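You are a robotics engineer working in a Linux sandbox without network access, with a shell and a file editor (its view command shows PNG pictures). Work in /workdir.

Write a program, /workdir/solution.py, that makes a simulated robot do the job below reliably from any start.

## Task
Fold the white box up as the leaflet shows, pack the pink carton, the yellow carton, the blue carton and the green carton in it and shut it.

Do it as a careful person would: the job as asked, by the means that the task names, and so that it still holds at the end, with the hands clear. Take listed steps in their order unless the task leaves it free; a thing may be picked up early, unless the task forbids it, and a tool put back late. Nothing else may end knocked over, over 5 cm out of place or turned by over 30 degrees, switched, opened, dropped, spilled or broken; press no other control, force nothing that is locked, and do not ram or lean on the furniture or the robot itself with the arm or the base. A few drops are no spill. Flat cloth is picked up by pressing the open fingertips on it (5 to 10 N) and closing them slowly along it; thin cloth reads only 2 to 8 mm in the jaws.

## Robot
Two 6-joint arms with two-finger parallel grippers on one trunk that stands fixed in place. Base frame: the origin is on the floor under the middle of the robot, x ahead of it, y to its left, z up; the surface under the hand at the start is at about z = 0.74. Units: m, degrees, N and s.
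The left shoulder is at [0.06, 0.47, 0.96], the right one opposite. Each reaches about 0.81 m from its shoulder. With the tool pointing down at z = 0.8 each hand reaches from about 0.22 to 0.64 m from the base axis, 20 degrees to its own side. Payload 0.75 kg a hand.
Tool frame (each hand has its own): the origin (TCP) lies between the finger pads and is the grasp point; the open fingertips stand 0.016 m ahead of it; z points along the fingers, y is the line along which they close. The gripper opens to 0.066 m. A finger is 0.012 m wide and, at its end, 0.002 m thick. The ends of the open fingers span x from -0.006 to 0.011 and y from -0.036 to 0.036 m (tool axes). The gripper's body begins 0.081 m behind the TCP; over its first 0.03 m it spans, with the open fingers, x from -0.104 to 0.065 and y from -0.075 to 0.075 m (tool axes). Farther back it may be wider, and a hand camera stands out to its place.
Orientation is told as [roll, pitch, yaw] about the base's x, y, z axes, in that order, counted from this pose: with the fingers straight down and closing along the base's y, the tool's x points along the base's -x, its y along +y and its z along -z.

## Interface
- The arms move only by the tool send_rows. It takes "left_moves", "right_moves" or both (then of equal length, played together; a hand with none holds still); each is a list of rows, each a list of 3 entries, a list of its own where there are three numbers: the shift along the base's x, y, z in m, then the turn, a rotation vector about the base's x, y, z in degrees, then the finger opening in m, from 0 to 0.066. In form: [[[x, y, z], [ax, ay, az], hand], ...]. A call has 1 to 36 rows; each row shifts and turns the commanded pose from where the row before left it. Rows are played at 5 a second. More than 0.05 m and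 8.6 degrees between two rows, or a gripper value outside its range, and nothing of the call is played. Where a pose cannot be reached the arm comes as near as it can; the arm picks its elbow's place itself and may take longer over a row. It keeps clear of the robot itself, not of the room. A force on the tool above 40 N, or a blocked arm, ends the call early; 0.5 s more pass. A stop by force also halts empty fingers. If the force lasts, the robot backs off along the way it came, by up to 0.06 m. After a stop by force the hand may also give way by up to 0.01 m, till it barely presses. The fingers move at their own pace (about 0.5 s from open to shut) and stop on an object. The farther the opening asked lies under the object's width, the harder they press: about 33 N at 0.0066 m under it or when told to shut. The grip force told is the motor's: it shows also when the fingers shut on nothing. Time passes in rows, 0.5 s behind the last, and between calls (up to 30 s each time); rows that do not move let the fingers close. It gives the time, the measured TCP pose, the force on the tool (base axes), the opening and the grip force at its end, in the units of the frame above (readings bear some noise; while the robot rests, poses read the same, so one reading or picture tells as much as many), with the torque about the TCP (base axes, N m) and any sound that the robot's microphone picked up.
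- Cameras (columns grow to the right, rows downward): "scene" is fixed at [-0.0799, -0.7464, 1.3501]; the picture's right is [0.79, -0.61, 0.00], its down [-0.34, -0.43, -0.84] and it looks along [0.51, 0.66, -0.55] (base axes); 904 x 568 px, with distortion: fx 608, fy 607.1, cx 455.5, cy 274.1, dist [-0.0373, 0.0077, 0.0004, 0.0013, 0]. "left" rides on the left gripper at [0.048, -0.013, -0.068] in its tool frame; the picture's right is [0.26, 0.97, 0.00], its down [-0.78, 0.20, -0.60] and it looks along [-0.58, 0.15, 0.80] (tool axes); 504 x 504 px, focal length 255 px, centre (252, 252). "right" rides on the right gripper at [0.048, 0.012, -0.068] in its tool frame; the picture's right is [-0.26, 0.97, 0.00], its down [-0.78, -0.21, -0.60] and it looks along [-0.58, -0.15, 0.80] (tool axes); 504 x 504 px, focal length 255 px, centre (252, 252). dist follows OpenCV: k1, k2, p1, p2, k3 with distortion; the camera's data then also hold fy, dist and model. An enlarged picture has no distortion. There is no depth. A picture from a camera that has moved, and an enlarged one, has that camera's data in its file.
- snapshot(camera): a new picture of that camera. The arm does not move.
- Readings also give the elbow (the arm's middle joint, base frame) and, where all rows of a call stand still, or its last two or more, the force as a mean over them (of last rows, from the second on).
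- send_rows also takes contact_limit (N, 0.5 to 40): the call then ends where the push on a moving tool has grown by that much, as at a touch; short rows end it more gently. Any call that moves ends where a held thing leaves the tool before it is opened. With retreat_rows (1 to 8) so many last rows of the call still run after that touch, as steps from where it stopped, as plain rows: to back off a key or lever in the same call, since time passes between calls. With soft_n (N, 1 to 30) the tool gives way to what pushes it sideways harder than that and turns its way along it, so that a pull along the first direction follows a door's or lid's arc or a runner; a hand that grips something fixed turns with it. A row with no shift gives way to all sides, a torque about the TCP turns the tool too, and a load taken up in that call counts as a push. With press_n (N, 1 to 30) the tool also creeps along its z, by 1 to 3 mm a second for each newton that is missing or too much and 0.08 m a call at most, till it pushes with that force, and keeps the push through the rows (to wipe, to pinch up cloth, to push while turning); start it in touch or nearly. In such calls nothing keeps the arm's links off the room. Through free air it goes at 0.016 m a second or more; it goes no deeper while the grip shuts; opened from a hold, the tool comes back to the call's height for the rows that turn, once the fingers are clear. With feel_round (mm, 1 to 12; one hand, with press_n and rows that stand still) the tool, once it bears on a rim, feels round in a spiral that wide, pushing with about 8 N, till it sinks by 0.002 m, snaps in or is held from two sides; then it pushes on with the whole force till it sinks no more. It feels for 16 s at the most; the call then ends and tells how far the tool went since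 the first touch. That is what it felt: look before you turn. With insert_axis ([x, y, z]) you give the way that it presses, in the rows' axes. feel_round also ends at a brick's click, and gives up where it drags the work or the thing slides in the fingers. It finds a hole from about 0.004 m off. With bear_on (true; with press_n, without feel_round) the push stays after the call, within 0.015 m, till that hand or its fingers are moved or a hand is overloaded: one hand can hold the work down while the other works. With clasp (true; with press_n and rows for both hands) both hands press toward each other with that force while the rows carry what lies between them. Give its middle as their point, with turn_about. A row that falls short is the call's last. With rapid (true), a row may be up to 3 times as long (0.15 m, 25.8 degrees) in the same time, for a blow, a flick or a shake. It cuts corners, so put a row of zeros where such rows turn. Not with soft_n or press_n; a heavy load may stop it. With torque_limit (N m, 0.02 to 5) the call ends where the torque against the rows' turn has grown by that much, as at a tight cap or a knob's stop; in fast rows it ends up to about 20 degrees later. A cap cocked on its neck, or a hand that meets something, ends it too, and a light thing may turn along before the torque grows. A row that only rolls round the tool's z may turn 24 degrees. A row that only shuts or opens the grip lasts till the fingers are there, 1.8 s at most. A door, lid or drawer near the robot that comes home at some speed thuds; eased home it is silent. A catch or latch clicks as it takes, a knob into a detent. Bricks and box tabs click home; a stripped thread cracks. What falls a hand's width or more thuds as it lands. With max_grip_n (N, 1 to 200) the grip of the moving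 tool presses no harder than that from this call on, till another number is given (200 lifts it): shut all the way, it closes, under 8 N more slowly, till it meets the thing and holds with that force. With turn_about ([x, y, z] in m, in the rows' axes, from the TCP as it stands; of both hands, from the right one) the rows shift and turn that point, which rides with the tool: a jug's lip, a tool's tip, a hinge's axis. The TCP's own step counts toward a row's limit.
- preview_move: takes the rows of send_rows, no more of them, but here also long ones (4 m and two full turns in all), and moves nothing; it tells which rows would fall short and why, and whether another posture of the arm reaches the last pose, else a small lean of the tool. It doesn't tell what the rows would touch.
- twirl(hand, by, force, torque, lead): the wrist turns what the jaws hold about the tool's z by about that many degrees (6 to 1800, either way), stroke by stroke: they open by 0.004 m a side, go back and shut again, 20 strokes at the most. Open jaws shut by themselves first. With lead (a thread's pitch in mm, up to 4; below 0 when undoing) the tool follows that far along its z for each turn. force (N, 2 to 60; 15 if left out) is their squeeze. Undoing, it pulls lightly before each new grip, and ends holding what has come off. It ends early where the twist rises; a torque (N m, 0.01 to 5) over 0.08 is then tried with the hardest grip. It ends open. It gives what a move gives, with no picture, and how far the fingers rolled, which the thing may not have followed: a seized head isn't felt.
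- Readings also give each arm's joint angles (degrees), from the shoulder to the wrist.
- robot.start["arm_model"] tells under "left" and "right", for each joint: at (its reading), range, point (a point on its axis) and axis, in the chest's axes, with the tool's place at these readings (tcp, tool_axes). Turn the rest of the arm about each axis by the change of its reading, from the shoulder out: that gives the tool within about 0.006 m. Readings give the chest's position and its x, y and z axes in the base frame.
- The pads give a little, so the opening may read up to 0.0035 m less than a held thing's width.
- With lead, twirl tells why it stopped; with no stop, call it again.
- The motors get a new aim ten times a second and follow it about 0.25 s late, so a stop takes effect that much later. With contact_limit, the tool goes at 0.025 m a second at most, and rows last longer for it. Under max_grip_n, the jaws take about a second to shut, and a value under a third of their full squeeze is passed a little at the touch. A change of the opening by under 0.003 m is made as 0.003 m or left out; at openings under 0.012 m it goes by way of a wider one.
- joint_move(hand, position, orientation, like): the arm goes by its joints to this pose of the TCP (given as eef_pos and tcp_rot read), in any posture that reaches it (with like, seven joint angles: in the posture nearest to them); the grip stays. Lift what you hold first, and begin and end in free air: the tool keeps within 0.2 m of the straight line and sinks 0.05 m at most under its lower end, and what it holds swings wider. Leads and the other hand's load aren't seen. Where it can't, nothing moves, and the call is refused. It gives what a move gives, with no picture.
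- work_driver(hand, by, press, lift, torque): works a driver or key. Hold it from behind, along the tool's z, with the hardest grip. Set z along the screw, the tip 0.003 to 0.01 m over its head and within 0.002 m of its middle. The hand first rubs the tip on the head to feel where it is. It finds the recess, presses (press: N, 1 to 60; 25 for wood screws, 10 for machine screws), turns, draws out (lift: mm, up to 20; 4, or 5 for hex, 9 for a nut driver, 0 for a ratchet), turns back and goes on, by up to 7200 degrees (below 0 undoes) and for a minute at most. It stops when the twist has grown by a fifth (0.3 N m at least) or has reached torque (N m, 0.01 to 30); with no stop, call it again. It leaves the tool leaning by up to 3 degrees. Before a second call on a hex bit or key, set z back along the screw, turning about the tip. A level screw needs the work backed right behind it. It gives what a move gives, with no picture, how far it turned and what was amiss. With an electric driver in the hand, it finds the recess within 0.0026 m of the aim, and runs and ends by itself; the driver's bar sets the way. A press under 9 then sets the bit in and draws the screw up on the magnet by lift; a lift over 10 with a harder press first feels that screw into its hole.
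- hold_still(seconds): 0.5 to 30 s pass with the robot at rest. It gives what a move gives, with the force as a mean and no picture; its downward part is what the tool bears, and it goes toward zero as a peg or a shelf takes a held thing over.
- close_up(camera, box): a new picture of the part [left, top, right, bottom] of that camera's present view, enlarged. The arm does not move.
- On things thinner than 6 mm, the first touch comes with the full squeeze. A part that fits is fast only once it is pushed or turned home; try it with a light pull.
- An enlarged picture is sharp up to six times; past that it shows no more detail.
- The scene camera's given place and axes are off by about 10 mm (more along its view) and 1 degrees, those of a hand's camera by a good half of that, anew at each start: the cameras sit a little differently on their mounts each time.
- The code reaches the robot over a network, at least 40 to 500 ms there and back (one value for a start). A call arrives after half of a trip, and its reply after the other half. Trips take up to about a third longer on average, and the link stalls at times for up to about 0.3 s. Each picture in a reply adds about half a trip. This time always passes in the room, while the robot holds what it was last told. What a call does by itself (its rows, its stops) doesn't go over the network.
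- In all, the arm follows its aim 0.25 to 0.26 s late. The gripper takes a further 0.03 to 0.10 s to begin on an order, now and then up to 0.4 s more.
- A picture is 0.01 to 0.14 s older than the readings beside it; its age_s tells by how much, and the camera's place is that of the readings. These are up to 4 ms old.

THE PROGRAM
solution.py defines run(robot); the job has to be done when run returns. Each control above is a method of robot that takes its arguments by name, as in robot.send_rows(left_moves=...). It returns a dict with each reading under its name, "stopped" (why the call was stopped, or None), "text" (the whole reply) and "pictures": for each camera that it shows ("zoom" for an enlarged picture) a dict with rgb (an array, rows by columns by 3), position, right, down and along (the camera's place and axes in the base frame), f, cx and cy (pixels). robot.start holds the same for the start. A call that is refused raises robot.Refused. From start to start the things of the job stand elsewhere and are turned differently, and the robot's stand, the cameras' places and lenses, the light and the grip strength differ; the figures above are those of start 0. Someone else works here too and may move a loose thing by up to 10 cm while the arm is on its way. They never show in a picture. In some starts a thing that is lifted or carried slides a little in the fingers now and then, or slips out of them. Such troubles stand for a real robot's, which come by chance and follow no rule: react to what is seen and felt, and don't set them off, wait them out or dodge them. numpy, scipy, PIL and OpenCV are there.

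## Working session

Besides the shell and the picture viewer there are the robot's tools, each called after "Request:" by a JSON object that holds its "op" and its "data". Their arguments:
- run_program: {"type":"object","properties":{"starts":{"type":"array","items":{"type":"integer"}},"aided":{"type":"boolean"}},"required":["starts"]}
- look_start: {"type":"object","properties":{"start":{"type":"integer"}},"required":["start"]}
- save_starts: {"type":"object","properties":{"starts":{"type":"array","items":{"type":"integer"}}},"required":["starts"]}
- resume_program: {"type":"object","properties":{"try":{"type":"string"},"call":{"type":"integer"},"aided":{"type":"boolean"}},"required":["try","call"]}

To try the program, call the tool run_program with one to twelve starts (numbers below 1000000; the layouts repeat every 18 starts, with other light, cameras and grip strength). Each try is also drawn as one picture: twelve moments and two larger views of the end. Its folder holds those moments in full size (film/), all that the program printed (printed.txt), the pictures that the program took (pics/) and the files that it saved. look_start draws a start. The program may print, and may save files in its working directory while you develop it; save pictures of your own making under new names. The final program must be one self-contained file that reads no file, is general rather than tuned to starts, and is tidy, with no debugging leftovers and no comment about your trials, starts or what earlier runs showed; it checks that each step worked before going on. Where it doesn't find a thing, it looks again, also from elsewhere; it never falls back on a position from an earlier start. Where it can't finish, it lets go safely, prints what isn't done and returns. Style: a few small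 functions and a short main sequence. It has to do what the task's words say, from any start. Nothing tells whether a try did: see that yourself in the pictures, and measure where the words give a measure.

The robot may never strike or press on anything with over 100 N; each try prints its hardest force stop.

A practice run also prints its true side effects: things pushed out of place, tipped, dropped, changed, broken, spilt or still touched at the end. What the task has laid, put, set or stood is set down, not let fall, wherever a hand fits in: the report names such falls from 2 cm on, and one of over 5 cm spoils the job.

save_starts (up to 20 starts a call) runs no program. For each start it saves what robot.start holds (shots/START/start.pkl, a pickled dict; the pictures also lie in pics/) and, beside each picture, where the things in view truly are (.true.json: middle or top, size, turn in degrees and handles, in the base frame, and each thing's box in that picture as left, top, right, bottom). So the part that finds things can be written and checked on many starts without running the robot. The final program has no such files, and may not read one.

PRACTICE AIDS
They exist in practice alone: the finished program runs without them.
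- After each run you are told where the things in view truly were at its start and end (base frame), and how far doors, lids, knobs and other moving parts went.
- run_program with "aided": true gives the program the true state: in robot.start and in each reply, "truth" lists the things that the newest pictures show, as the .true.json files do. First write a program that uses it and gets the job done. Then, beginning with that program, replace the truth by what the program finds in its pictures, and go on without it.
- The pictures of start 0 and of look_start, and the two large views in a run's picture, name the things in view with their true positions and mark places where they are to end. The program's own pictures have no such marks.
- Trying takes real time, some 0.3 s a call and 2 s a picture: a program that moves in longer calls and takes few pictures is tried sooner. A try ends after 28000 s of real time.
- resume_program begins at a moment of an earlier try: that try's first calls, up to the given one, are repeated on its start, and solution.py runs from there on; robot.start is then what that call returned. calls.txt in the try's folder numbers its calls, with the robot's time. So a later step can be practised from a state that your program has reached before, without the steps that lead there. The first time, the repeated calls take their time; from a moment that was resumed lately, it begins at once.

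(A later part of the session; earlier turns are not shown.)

```bash
cd /workdir && wc -l src/* && cat src/a_base.py
```

```text
  606 src/a_base.py
  237 src/b_cell.py
  234 src/b_room.py
  177 src/c_fold.py
  199 src/d_walls.py
  116 src/e_pack.py
  131 src/f_lid.py
   39 src/g_main.py
 1739 total
"""Fold the white mailer box, pack the four cartons in it and shut it.

Lengths are in mm, angles in degrees, forces in N. The box's own axes: x to its right side,
y to its back wall, z up. A hand's pose is that of the point midway between its fingertips.
"""
import re
from collections import namedtuple
from functools import reduce
from itertools import product

import cv2
import numpy as np
from scipy.ndimage import map_coordinates, maximum_filter
from scipy.optimize import least_squares
from scipy.spatial.transform import Rotation

X, Y, Z = np.eye(3)


class Failed(Exception):
    """A step that could not be done."""


class Stopped(Failed):
    """A move that the robot cut short."""


# ---------------------------------------------------------------- geometry

def sin(a):
    return np.sin(np.radians(a))


def cos(a):
    return np.cos(np.radians(a))


def atan2(y, x):
    return np.degrees(np.arctan2(y, x))


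def wrap(a):
    return (a + 180) % 360 - 180


def unit(v):
    return np.asarray(v, float) / np.linalg.norm(v)


def heading(angle):
    return np.array([cos(angle), sin(angle)])


def level(angle):
    return np.array([cos(angle), sin(angle), 0])


def turn(vector):
    """Rotation matrix of a rotation vector."""
    return cv2.Rodrigues(np.radians(np.asarray(vector, float)))[0]


def turn_vector(R):
    return Rotation.from_matrix(R).as_rotvec(degrees=True)


def pointing_down(across):
    """Axes of a hand that points down and closes along this level direction."""
    return np.column_stack([np.cross(across, -Z), across, -Z])


def leaning_toward(way, lean):
    """Axes of a hand whose fingers slant this way, its camera under them."""
    return turn(Z * way) @ turn(Y * -lean) @ pointing_down(Y)


# ---------------------------------------------------------------- the arms

SHOULDER = {'left': np.array([60., 470, 960]), 'right': np.array([60., -470, 960])}
UPPER_ARM, FOREARM, WRIST, CRANK = 305.9, 300.0, 200.0, 11.31
WRIST_TO_TOOL = np.array([[0., 0, 1], [0, 1, 0], [-1, 0, 0]])
TIPS = np.array([3.6, 0, 16])
STIFFNESS = np.array([86, 530, 455, 100, 400, 100])  # N m per radian
OPEN = 66
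PLATFORM_EDGE, PLATFORM_Z = 180, (770, 840)  # the robot's own platform overhangs the table

# press: force that the hand is to exert; finger: which fingertip exerts it (-1 or 1, 0 for both);
# squeeze: how much narrower than the gap the fingers are told to be.
Pose = namedtuple('Pose', 'p R gap press finger squeeze', defaults=(np.zeros(3), 0, 0))


def forward(hand, q):
    F = turn(Z * q[0]) @ turn(Y * (q[1] + q[2] - 90))
    R = F @ turn(X * q[3]) @ turn(Y * q[4]) @ turn(X * q[5]) @ WRIST_TO_TOOL
    elbow = SHOULDER[hand] + turn(Z * q[0]) @ turn(Y * (q[1] + CRANK)) @ Z * UPPER_ARM
    return elbow + F[:, 0] * FOREARM + R @ (Z * WRIST + TIPS), R


def wrist_from_shoulder(hand, p, R):
    return p - R @ (Z * WRIST + TIPS) - SHOULDER[hand]


def inverse(hand, p, R, near=None):
    """Joint angles for a pose, or for many: those nearest to `near`, else those with the plain wrist."""
    x, y, z = wrist_from_shoulder(hand, p, R).T
    d = np.sqrt(x * x + y * y + z * z)
    up, down = (np.degrees(np.arccos(np.clip((a * a + d * d - b * b) / (2 * a * d), -1, 1)))
                for a, b in ((UPPER_ARM, FOREARM), (FOREARM, UPPER_ARM)))
    waist, slope = atan2(y, x), down - atan2(z, np.hypot(x, y))
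    forearm = Rotation.from_euler('ZY', np.array([waist, slope]).T, degrees=True).as_matrix()
    W = (WRIST_TO_TOOL @ R.swapaxes(-1, -2) @ forearm).T
    q = np.array([waist, 90 + slope - down - up - CRANK, up + down + CRANK, atan2(W[1, 0], -W[2, 0]),
                  atan2(np.hypot(*W[1:, 0]), W[0, 0]), atan2(W[0, 1], W[0, 2])]).T
    if near is None:
        return q
    flipped = q * [1, 1, 1, 1, -1, 1] + [0, 0, 0, 180, 0, 180]
    return min((near + wrap(c - near) for c in (q, flipped)), key=lambda c: abs(c - near).sum())


def hand_balls(pose):
    """The middles and radii of balls that fill a hand."""
    g = pose.gap / 2
    balls = np.array([(x, k * y, -back, radius) for k in (1, -1) for x, y, back, radius in (
        (0, g, 2, 4), (0, g, 16, 12), (-4, 1.1 * g, 61, 30), (-8, 40, 104, 37), (48, 12, 90, 16))]
        + [(-80, 0, -115, 26), (0, 0, -155, 42), (0, 0, -216, 42)])
    return pose.p[..., None, :] + balls[:, :3] @ pose.R.swapaxes(-1, -2), balls[:, 3]


def reach_to_spare(hand, pose):
    """By about how much a pose could shift before the arm is stretched or at a joint's end."""
    q = inverse(hand, pose.p, pose.R).T
    joints = np.min([68 - q[1], 174 - q[2], q[4] - 9, 122 - q[4], 168 - abs(q[3]), 168 - abs(q[5])], 0)
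    return np.minimum(592 - np.linalg.norm(wrist_from_shoulder(hand, pose.p, pose.R), axis=-1), 4 * joints)


def off_platform(points):
    x, z = points[..., 0] - PLATFORM_EDGE, np.maximum(points[..., 2] - PLATFORM_Z[1], PLATFORM_Z[0] - points[..., 2])
    return np.hypot(np.maximum(x, 0), np.maximum(z, 0)) + np.minimum(np.maximum(x, z), 0)


def between_hands(a, b):
    """The room between two hands in these poses."""
    (p, r), (q, s) = hand_balls(a), hand_balls(b)
    return (np.linalg.norm(p[:, None] - q, axis=-1) - r[:, None] - s).min()


def joint_play(q):
    """How far the joints sag under the arm's weight, and how far they trail for their friction."""
    hand = (turn(Y * (q[1] + q[2] - 90)) @ turn(X * q[3]) @ turn(Y * q[4]))[0, 0]
    elbow = 0.0152 * FOREARM * sin(q[1] + q[2]) + 0.745 * hand
    shoulder = elbow + 0.0309 * UPPER_ARM * sin(q[1] + CRANK)
    return (np.array([0, 0.11 * shoulder, 0.15 * elbow, 0, 0, 0]),
            np.array([0.19, 0.43 + 0.028 * abs(shoulder), 0.47, 0.2, 0.18, 0.2]))


def joint_give(hand, q, pose):
    """How far the joints' aims must lie beyond the joints for the hand to press as the pose asks."""
    def finger(angles):
        p, R = forward(hand, angles)
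        return p + R[:, 1] * pose.finger * pose.gap / 2
    levers = np.array([finger(q + e * 0.1) - finger(q) for e in np.eye(6)]) / np.radians(0.1) / 1000
    return np.degrees(levers @ pose.press / STIFFNESS)


class Arm:
    """One arm: its readings, and the rows that bring it to a pose in spite of its soft joints."""

    def __init__(self, hand, reply):
        self.hand = hand
        self.offset = np.zeros(6)
        self.read(reply)
        self.restart(min(OPEN, round(self.opening)))
        self.aim = self.tool(self.q - joint_play(self.q)[0])

    def tool(self, q):
        p, R = forward(self.hand, q)
        return p - R @ TIPS, R

    def read(self, reply):
        R = Rotation.from_euler('xyz', reply[self.hand + '_tcp_rot'], degrees=True).as_matrix() * [-1, 1, -1]
        p = np.array(reply[self.hand + '_eef_pos']) * 1000 + R @ TIPS
        m = -1 if self.hand == 'left' else 1
        self.q = inverse(self.hand, p, R, np.delete(reply[self.hand + '_joint angles'], 2) * [m, 1, 1, m, 1, m])
        self.opening = reply[self.hand + '_finger_gap'] * 1000
        self.grip = reply[self.hand + '_finger_force']
        self.force = np.array(reply[self.hand + '_force'])

    def restart(self, gap):
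        """Go on from where the arm is, as the robot does after a stop."""
        self.want, self.driven, self.trail = self.q.copy(), self.q.copy(), np.zeros(6)
        self.aim, self.adrift = self.tool(self.q), True
        self.last = self.pose()._replace(gap=gap)

    def trim(self):
        """In free air: put the aim right by part of what the hand is off its goal."""
        (p, R), (p0, R0) = self.tool(self.q), self.tool(self.want)
        k, self.adrift = 1 if self.adrift else 0.6, False
        self.aim = self.aim[0] + k * (p - p0), turn(k * turn_vector(R @ R0.T)) @ self.aim[1]

    def pose(self):
        return Pose(*forward(self.hand, self.q + self.offset), self.opening)

    def misreading(self):
        """How far the hand is from where the robot takes it to be, near the platform."""
        q = inverse(self.hand, np.array([255, -150, 745]), pointing_down(X))
        true, read = (p - R[:, 2] * 100 for p, R in (forward(self.hand, q), forward(self.hand, q - self.offset)))
        return true - read

    def goal(self):
        p, R = forward(self.hand, self.want + self.offset)
        return self.last._replace(p=p, R=R)

    def steps(self, poses, shift, angle):
        """The path through these poses, in steps of one row."""
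        a, out = self.goal(), []
        for b in poses:
            w = turn_vector(b.R @ a.R.T)
            n = int(max(np.linalg.norm(b.p - a.p) / shift, np.linalg.norm(w) / angle) + 0.999) or 1
            out += [Pose(a.p + (b.p - a.p) * k, turn(w * k) @ a.R, a.gap + (b.gap - a.gap) * k,
                         a.press + (b.press - a.press) * k, b.finger or a.finger, b.squeeze)
                    for k in np.arange(1, n + 1) / n]
            a = b
        return out

    def row(self, pose):
        wrist = wrist_from_shoulder(self.hand, pose.p, pose.R)
        p = pose.p - wrist * max(0, 1 - 598 / np.linalg.norm(wrist))
        self.want = inverse(self.hand, p, pose.R, self.want + self.offset) - self.offset
        self.trail = np.clip(self.trail + (self.want - self.driven) / 0.05, -1, 1)
        self.driven, self.last = self.want, pose
        give, (sag, play) = joint_give(self.hand, self.want, pose), joint_play(self.want)
        load = give / 0.06 * (np.linalg.norm(pose.press) > 15)
        q = self.want + give - sag + np.clip(self.trail + load, -1, 1) * play
        before, self.aim = self.aim, self.tool(q)
        return ((self.aim[0] - before[0]) / 1000, turn_vector(self.aim[1] @ before[1].T),
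                float(np.clip(pose.gap - pose.squeeze, 0, OPEN)) / 1000)


# ---------------------------------------------------------------- the box as a model

CARD, HALF_CARD = 3, 1.5
SLOT_X, SLOT_Y = (35, 71), (-76.5, -72.5)
Panel = namedtuple('Panel', 'parent crease outward outline')


def make_panels():
    """The panels of the flat blank, parents first."""
    def both(*half):
        return np.array([*half, *((-x, y) for x, y in half[::-1])], float)

    panels = {
        'base': Panel(None, (0, 0), (0, 1), both((96.5, -81.5), (96.5, 81.5))),
        'front wall': Panel('base', (0, -81.5), (0, -1), both((97.3, -135.5), (97.3, -81.5))),
        'wall top': Panel('front wall', (0, -135), (0, -1), both((93, -141.5), (93, -135))),
        'inner wall': Panel('wall top', (0, -141.5), (0, -1), both((90, -193.5), (93, -141.5))),
        'back wall': Panel('base', (0, 81.5), (0, 1), both((97, 81.5), (97, 135))),
        'lid': Panel('back wall', (0, 135), (0, 1), both((92.2, 135), (92.2, 287.2))),
        'lid flap': Panel('lid', (0, 287.2), (0, 1), both((86.7, 287.2), (75.3, 331.5)))}
    right = {
        'side': ('base', (96.5, 0), (1, 0), [(96.5, -78.5), (149.5, -78.5), (149.5, 78.5), (96.5, 78.5)]),
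        'front ear': ('side', (123, -78.5), (0, -1),
                      [(99.5, -138.5), (138, -138.5), (148, -117), (148, -78.5), (99.5, -78.5)]),
        'back ear': ('side', (123, 78.5), (0, 1),
                     [(99.5, 78.5), (148, 78.5), (148, 117), (138, 138.5), (99.5, 138.5)]),
        'lid wing': ('lid', (92.2, 210), (1, 0),
                     [(92.2, 139.3), (107.6, 146), (119.8, 159), (129.2, 174.3), (136.7, 190), (136.7, 264),
                      (92.2, 280.3)])}
    for side, k in (('left ', -1), ('right ', 1)):
        for name, (parent, crease, outward, outline) in right.items():
            panels[side + name] = Panel(side + parent if parent == 'side' else parent, (k * crease[0], crease[1]),
                                        (k * outward[0], outward[1]), (np.array(outline) * [k, 1])[::k])
    return panels


PANELS = make_panels()
NAMES = list(PANELS)


def carried_by(creases):
    """The numbers of the panels that turn with any of these creases."""
    def carried(name):
        return name is not None and (name in creases or carried(PANELS[name].parent))
    return [i for i, name in enumerate(NAMES) if carried(name)]


def bounds(outline):
    """The planes round a panel, its two faces first: their outward normals and their distances."""
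    sides = np.roll(outline, -1, 0) - outline
    normals = sides[:, ::-1] * [1, -1] / np.linalg.norm(sides, axis=1)[:, None]
    return np.vstack([Z, -Z, np.insert(normals, 2, 0, 1)]), np.r_[HALF_CARD, HALF_CARD, (outline * normals).sum(1)]


BOUNDS = [bounds(panel.outline) for panel in PANELS.values()]


def on_blank(xy):
    return any((normals[2:, :2] @ xy < distances[2:]).all() for normals, distances in BOUNDS)


def make_rims():
    """Points along the rims of all panels' faces: their panel, their place in the blank, and the rim's direction."""
    rows = [[0, k * x, y, HALF_CARD, 1, 0, 0] for k in (1, -1) for x in range(38, 70, 5) for y in SLOT_Y]
    for i, (name, panel) in enumerate(PANELS.items()):
        for a, b in zip(panel.outline, np.roll(panel.outline, -1, 0)):
            count = int(np.linalg.norm(b - a) / 5)
            for p in a + (b - a) * (np.arange(count)[:, None] + 0.5) / max(count, 1):
                if not (name == 'inner wall' and p[1] < -193 and SLOT_X[0] - 2 < abs(p[0]) < SLOT_X[1] + 2):
                    rows += [[i, *p, z, *unit(b - a), 0] for z in (HALF_CARD, -HALF_CARD)]
    rows = np.array(rows)
    return rows[:, 0].astype(int), rows[:, 1:4], rows[:, 4:]


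RIM_PANEL, RIM_POINT, RIM_ALONG = make_rims()
# For each plane round each panel, whether it is white: faces and folds are, cut edges are brown.
WHITE = [np.array([True, True, *(on_blank((a + b) / 2 + n[:2]) for a, b, n in
                                 zip(panel.outline, np.roll(panel.outline, -1, 0), normals[2:]))])
         for panel, (normals, _) in zip(PANELS.values(), BOUNDS)]


def place_panels(centre, yaw, angles):
    """For each panel, the turn and shift that take its middle plane from the flat blank to its place."""
    Rs, shifts = [turn(Z * yaw)], [centre + Z * HALF_CARD]
    for name, angle in zip(NAMES[1:], angles):
        panel = PANELS[name]
        parent, crease = NAMES.index(panel.parent), np.array([*panel.crease, 0])
        bend = turn(np.array([panel.outward[1], -panel.outward[0], 0]) * angle)
        shifts.append(shifts[parent] + Rs[parent] @ (crease - bend @ crease))
        Rs.append(Rs[parent] @ bend)
    return np.array(Rs), np.array(shifts)


def rim_points(Rs, shifts, k):
    return np.einsum('nij,nj->ni', Rs[RIM_PANEL[k]], RIM_POINT[k]) + shifts[RIM_PANEL[k]]


def cast_rays(Rs, shifts, eye, points):
    """For the rays from the eye through these points: 1 where they meet white card, and how far before the point."""
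    nearest, white = np.full(len(points), np.inf), np.zeros(len(points), int)
    for i, (normals, distances) in enumerate(BOUNDS):
        start, rays = (eye - shifts[i]) @ Rs[i], (points - eye) @ Rs[i]
        slope = normals @ rays.T + 1e-12
        t = (distances - normals @ start)[:, None] / slope
        entering = np.where(slope < 0, t, 0)
        enter = entering.max(0)
        k = np.flatnonzero((enter > 0) & (enter < np.minimum(nearest, np.where(slope > 0, t, np.inf).min(0))))
        nearest[k], white[k] = enter[k], WHITE[i][entering[:, k].argmax(0)]
        if i == 0:
            x, y, _ = (start + rays[k] * enter[k, None]).T
            white[k[(SLOT_X[0] < abs(x)) & (abs(x) < SLOT_X[1]) & (SLOT_Y[0] < y) & (y < SLOT_Y[1])]] = 0
    return white, (1 - nearest) * np.linalg.norm(points - eye, axis=1)


# ---------------------------------------------------------------- pictures

Camera = namedtuple('Camera', 'R eye f centre')
SIZE = 504
TIP_CORNERS = np.array([[5.2, -33, 0], [-5.1, -33, 0], [-5.1, 33, 0], [5.2, 33, 0]])
# The ways in which the flanks of each open finger leave its end, as the right hand's camera sees them.
FLANKS = np.array([[[-39, 22.5], [-8.2, 44]], [[21, 40], [45, 4]]])


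def pixels(camera, points):
    d = (points - camera.eye) @ camera.R
    return camera.centre + camera.f * d[..., :2] / np.maximum(d[..., 2:], 1)


def brightness(picture):
    """Log brightness, in which an edge is as high in shadow as in light, and brown is dark."""
    return cv2.GaussianBlur(np.log(picture['rgb'] @ np.float32([0.05, 0.25, 0.7]) + 25), (0, 0), 0.8)


def sample(image, uv):
    return map_coordinates(image, [uv[..., 1], uv[..., 0]], order=1, mode='nearest')


def find_steps(image, uv, normals, reach):
    """How far along each normal the best step from bright to dark lies, and its height."""
    s = np.arange(-reach - 1, reach + 1.1, 0.5)
    values = sample(image, uv[:, None] + normals[:, None] * s[:, None])
    drop, s = values[:, :-4] - values[:, 4:], s[2:-2]
    k = np.clip((drop * np.exp(-0.5 * (s / reach) ** 2)).argmax(1), 1, len(s) - 2)
    a, b, c = (drop[np.arange(len(k)), k + j] for j in (-1, 0, 1))
    return s[k] + np.clip(0.25 * (a - c) / np.minimum(a - 2 * b + c, -1e-6), -0.5, 0.5), b


def edge_maps(image, radius):
    """For each of 24 directions, whether the picture steps down that way within so many pixels."""
    dx, dy = (cv2.Sobel(image, -1, *order, scale=-1 / 8) for order in ((1, 0), (0, 1)))
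    disc = cv2.getStructuringElement(cv2.MORPH_ELLIPSE, (2 * radius + 1,) * 2)
    steps = (dx * c + dy * s - 2 * abs(dx * s - dy * c)
             for c, s in np.float32([(cos(a), sin(a)) for a in range(0, 360, 15)]))
    return np.array([cv2.GaussianBlur(cv2.dilate(np.clip(step / 0.035 - 0.3, 0, 1), disc), (0, 0), radius / 2)
                     for step in steps])


def edge_response(maps, uv, normals):
    cells, way = np.int32(np.clip(uv + 0.5, 0, SIZE - 1)), atan2(normals[..., 1], normals[..., 0])
    return maps[np.int32(way / 15 + 24.5) % 24, cells[..., 1], cells[..., 0]]


def finger_edges(corners):
    """Points along the flank, end and flank of each open finger, given its end's corners, and their inward normals."""
    corners = corners.reshape(-1, 2, 2, 2)
    outlines = np.concatenate([corners[:, :, :1] + FLANKS[:, :1], corners, corners[:, :, 1:] + FLANKS[:, 1:]], 2)
    t = np.diff(outlines, axis=2)[..., None, :]
    uv = outlines[:, :, :3, None] + t * np.linspace(0.13, 0.87, 12)[:, None]
    return uv, t[..., ::-1] * [-1, 1] / np.linalg.norm(t, axis=-1, keepdims=True) + 0 * uv


def find_corners(image, corners, reach):
    """The corners of the fingers' ends where their edges meet in the picture, and the share of edges found."""
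    uv, normals = (v.reshape(-1, 2) for v in finger_edges(corners))
    gap, height = find_steps(image, uv, normals, reach)
    lines = np.array([cv2.fitLine(np.float32(points), cv2.DIST_HUBER, 0, 0.01, 0.01).reshape(2, 2)
                      for points in (uv + normals * gap[:, None]).reshape(6, -1, 2)], float)
    return np.array([a[1] + a[0] * np.linalg.lstsq(np.column_stack([a[0], -b[0]]), b[1] - a[1], rcond=None)[0][0]
                     for a, b in zip(lines[[0, 1, 3, 4]], lines[[1, 2, 4, 5]])]), (height > 0.25).mean()


Mount = namedtuple('Mount', 'camera clear misfit')


def find_mount(arm, picture):
    """Where the camera sits on the hand, from the open fingertips, and which pixels they leave clear."""
    p, R = forward(arm.hand, arm.q)
    axes = np.column_stack([picture['right'], picture['down'], picture['along']])
    camera = Camera(R.T @ axes, (np.array(picture['position']) * 1000 - p) @ R, picture['f'],
                    np.array([picture['cx'], picture['cy']]) - 0.5)
    k = 1 if arm.hand == 'right' else -1
    image = brightness(picture)[:, ::k].copy()

    def corners_from(eye):
        return (pixels(camera._replace(eye=eye), TIP_CORNERS * [1, k, 1]) - camera.centre) * [k, 1] + camera.centre

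    eyes = camera.eye + np.mgrid[-18:19:1.5, -18:19:1.5, -18:19:2].reshape(3, -1).T
    scores = edge_response(edge_maps(image, 3), *finger_edges(corners_from(eyes[:, None]))).sum((1, 2, 3))
    corners = corners_from(eyes[scores.argmax()])
    for reach in (6, 4, 3):
        corners, share = find_corners(image, corners, reach)
    fit = least_squares(lambda eye: (corners_from(eye) - corners).ravel(), camera.eye, loss='soft_l1')
    clear = np.ones(image.shape, np.uint8)
    for (a, b), (u, v) in zip(corners_from(fit.x).reshape(2, 2, 2), FLANKS):
        cv2.fillPoly(clear, [np.int32([a + 15 * u, a, b, b + 15 * v])], 0)
    clear = cv2.erode(clear, np.ones((15, 15), np.uint8))[:, ::k] > 0
    return Mount(camera._replace(eye=fit.x), clear, abs(fit.fun).max() + 5 * (1 - share))


# ---------------------------------------------------------------- where everything is

# The estimate: per arm six joint offsets and the camera's tilt on its mount; the box's place and yaw;
# the creases' angles; and the small error that each picture's pose has of its own.
ARM_PART = {'right': slice(0, 9), 'left': slice(9, 18)}
CENTRE, YAW, ANGLES, JITTER = slice(18, 21), 21, slice(22, 36), slice(36, 42)
PLACE = [18, 19, YAW]
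ARM_SPREAD, JITTER_SPREAD = [1.2, 0.7, 0.7, 2, 1.5, 2, 0.6, 0.6, 0.6], [0.3, 0.3, 0.3, 0.15, 0.15, 0.15]


def angle_index(name):
    return ANGLES.start + NAMES.index(name) - 1


Fit = namedtuple('Fit', 'score share x covariance expected found')


def shows_crease(fit, name):
    """Whether the picture bears out the angle of this crease."""
    expected, found = (np.isin(RIM_PANEL[k], carried_by([name])).sum() for k in (fit.expected, fit.found))
    return found >= max(8, 0.44 * expected)


def bent(x, name, angle):
    return np.where(np.arange(len(x)) == angle_index(name), angle, x)


class View:
    """What a hand's camera sees from one pose, and how well an estimate agrees with its picture."""

    def __init__(self, hand, q, mount, x, other_hand, picture=None):
        self.hand, self.q, self.mount = hand, q.copy(), mount
        camera = self.camera(x)
        grid = np.moveaxis(np.mgrid[2:SIZE:4, 2:SIZE:4][::-1], 0, -1)
        rays = np.insert((grid - camera.centre) / camera.f, 2, 1, -1) @ camera.R.T
        rays /= np.linalg.norm(rays, axis=-1, keepdims=True)
        free = np.all([camera.eye[0] + rays[..., 0] / np.minimum(rays[..., 2], -0.01) * (z - camera.eye[2])
                       > PLATFORM_EDGE + 10 for z in PLATFORM_Z], 0)
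        for middle, radius in zip(*hand_balls(other_hand)):
            middle = middle - camera.eye
            free &= rays @ middle < np.sqrt(max(middle @ middle - (radius + 14) ** 2, 0))
        self.clear = np.pad((free & mount.clear[2::4, 2::4])[1:-1, 1:-1], 1)
        if picture:
            self.rgb, self.image = picture['rgb'], brightness(picture)
            self.brown = cv2.GaussianBlur(np.log(self.rgb + np.float32(20)) @ np.float32([1, 0, -1]), (0, 0), 1)

    def camera(self, x):
        part, jitter = x[ARM_PART[self.hand]], x[JITTER]
        p, R = forward(self.hand, self.q + part[:6])
        R = turn(jitter[3:]) @ R @ turn(part[6:])
        return self.mount.camera._replace(R=R @ self.mount.camera.R, eye=p + jitter[:3] + R @ self.mount.camera.eye)

    def shows(self, uv):
        cells = np.int32(np.clip(uv, 0, SIZE - 1)) // 4
        return self.clear[cells[..., 1], cells[..., 0]]

    def edges(self, x, unsure=()):
        """The rims at which white ends: their numbers, points, ways from white to dark, and ways along them."""
        camera, (Rs, shifts) = self.camera(x), place_panels(x[CENTRE], x[YAW], x[ANGLES])
        points = rim_points(Rs, shifts, slice(None))
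        along = np.einsum('nij,nj->ni', Rs[RIM_PANEL], RIM_ALONG)
        k = np.flatnonzero(~np.isin(RIM_PANEL, carried_by(unsure)))
        across = np.cross(along, points - camera.eye)
        across *= (np.linalg.norm(points - camera.eye, axis=1) / camera.f / np.linalg.norm(across, axis=1))[:, None]
        for width in (0.1, 1.6):
            (a, hidden), (b, covered) = (cast_rays(Rs, shifts, camera.eye, points[k] + across[k] * w)
                                         for w in (-width, width))
            across[k] *= (a - b)[:, None]
            k = k[a > b] if width > 1 else k[(a != b) & (np.maximum(hidden, covered) < 3)]
        return k, points[k], across[k], along[k]

    def project(self, camera, points, out, along):
        """Pixels, normals in the picture, and weights (0 where an edge can't be seen)."""
        uv = pixels(camera, points)
        t = pixels(camera, points + along) - uv
        length = np.hypot(t[..., 0], t[..., 1]) + 1e-9
        normals = t[..., ::-1] * [1, -1] / length[..., None]
        width = ((pixels(camera, points + out) - uv) * normals).sum(-1)
        usable = self.shows(uv) & ((points - camera.eye) @ camera.R[:, 2] > 20)
        return uv, normals * np.sign(width)[..., None], usable * np.minimum(length, 1)

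    def seen_edges(self, x, unsure=()):
        """The rims in sight: their numbers, pixels, normals and weights, and how the estimate moves them."""
        k, *edges = self.edges(x, unsure)
        uv, normals, weight = self.project(self.camera(x), *edges)
        k, uv, normals, weight = (v[weight > 0] for v in (k, uv, normals, weight))
        J, camera = np.zeros((len(k), len(x))), self.camera(x)
        points = rim_points(*place_panels(x[CENTRE], x[YAW], x[ANGLES]), k)
        for i, nudged in enumerate(x + np.eye(len(x)) * 0.01):
            moved = (pixels(camera, rim_points(*place_panels(nudged[CENTRE], nudged[YAW], nudged[ANGLES]), k))
                     if CENTRE.start <= i < ANGLES.stop else pixels(self.camera(nudged), points))
            J[:, i] = ((moved - uv) * normals).sum(1) / 0.01
        return k, uv, normals, weight, J

    def doubt_left(self, x, covariance, wanted):
        """How unsure a picture from here would leave these parts of the estimate."""
        *_, weight, J = self.seen_edges(x)
        after = np.linalg.inv(np.linalg.inv(covariance) + J.T @ (J * weight[:, None]) / 25)
        return np.log(np.diag(after)[wanted]).sum() / 2

    def support(self, maps, *edges):
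        uv, normals, weight = self.project(*edges)
        return (weight * (edge_response(maps, uv, normals) - 0.35)).sum(-1)

    def strip_support(self, x):
        """How much browner than their surroundings the cut edges are that face the camera."""
        camera, (Rs, shifts) = self.camera(x), place_panels(x[CENTRE], x[YAW], x[ANGLES])
        k = np.flatnonzero(RIM_POINT[:, 2] < 0)
        normals = Rs[RIM_PANEL[k]][:, :, 2]
        points = rim_points(Rs, shifts, k) + normals * HALF_CARD
        white, before = cast_rays(Rs, shifts, camera.eye, points)
        along = np.einsum('nij,nj->ni', Rs[RIM_PANEL[k]], RIM_ALONG[k])
        uv, across, weight = self.project(camera, points, normals, along)
        width = abs(((pixels(camera, points + normals * CARD) - uv) * across).sum(1))
        beside = np.maximum(*(sample(self.brown, uv + across * (width[:, None] / 2 + 3) * side) for side in (1, -1)))
        return (weight * (np.clip(sample(self.brown, uv) - beside, 0, 0.15) - 0.02))[
            (white == 0) & (abs(before) < 1) & (width > 1.2)].sum()

    def likely_places(self, x, shift, angle, unsure=()):
        """Estimates with the box shifted and turned, by up to so much, to where the picture may show it."""
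        camera, (_, points, out, along) = self.camera(x), self.edges(x, unsure)
        step, every = max(3, shift / 14), 1 + int(shift > 25) + int(shift > 60)
        maps = edge_maps(self.image, int(np.clip(0.7 * step * camera.f / (camera.eye[2] - x[CENTRE][2]), 3, 8)))
        grid, yaws = np.arange(-shift, shift + 0.1, step), np.arange(-angle, angle + 0.1, step * 0.4)
        shifts = np.stack([*np.meshgrid(grid, grid), np.zeros((len(grid),) * 2)], -1)
        scores = np.array([self.support(maps, camera, (points[::every] - x[CENTRE]) @ R + x[CENTRE] + shifts[:, :, None],
                                        out[::every] @ R, along[::every] @ R) for R in map(turn, np.outer(yaws, -Z))])
        scores -= (shifts ** 2).sum(-1) / shift ** 2
        peaks = np.argwhere((scores == maximum_filter(scores, 3)) & (scores >= min(0.6 * scores.max(), scores.max())))
        for i, j, k in sorted(peaks, key=lambda peak: -scores[tuple(peak)])[:5]:
            guess = x.copy()
            guess[PLACE] += [*shifts[j, k, :2], yaws[i]]
            yield guess

    def likely_angles(self, x, name, low, high):
        """Estimates with a crease at the angles that the picture may show."""
        camera, maps = self.camera(x), edge_maps(self.image, 2)
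        guesses = [bent(x, name, angle) for angle in np.arange(low, high + 0.1, 2)]
        scores = np.array([self.support(maps, camera, *self.edges(g)[1:]) + 8 * self.strip_support(g) for g in guesses])
        return [guesses[i] for i in np.argsort(-scores) if scores[i] == maximum_filter(scores, 7)[i]][:3]

    def fit(self, mean, covariance, x, unsure=()):
        """Kalman update from the cut edges, begun at x."""
        root = np.linalg.cholesky(covariance)
        z = np.linalg.solve(root, x - mean)
        for reach in (12, 8, 6, 4, 3, 3):
            k, uv, normals, seen, J = self.seen_edges(x, unsure)
            gap, height = find_steps(self.image, uv, normals, reach)
            weight = seen * np.clip((height - 0.05) / 0.15, 0, 1) * self.shows(uv + normals * gap[:, None])
            J, step = J @ root, np.zeros(len(x))
            for scale in reach / np.array([1, 2, 4, 5]):
                w = weight / (1 + ((gap - J @ step) / scale) ** 2) ** 2 / max(2, reach / 1.5) ** 2
                information = J.T @ (J * w[:, None]) + np.eye(len(x))
                step = np.linalg.solve(information, J.T @ (w * gap) - z)
            z = z + step
            x = mean + root @ z
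        found = (abs(gap - J @ step) < 1.5) & (height > 0.08)
        score = seen[found].sum() - 0.7 * seen[~found].sum() - z @ z / 3 + 10 * self.strip_support(x)
        return Fit(score, seen[found].sum() / (seen.sum() + 8), x, root @ np.linalg.inv(information) @ root.T, k, k[found])
```

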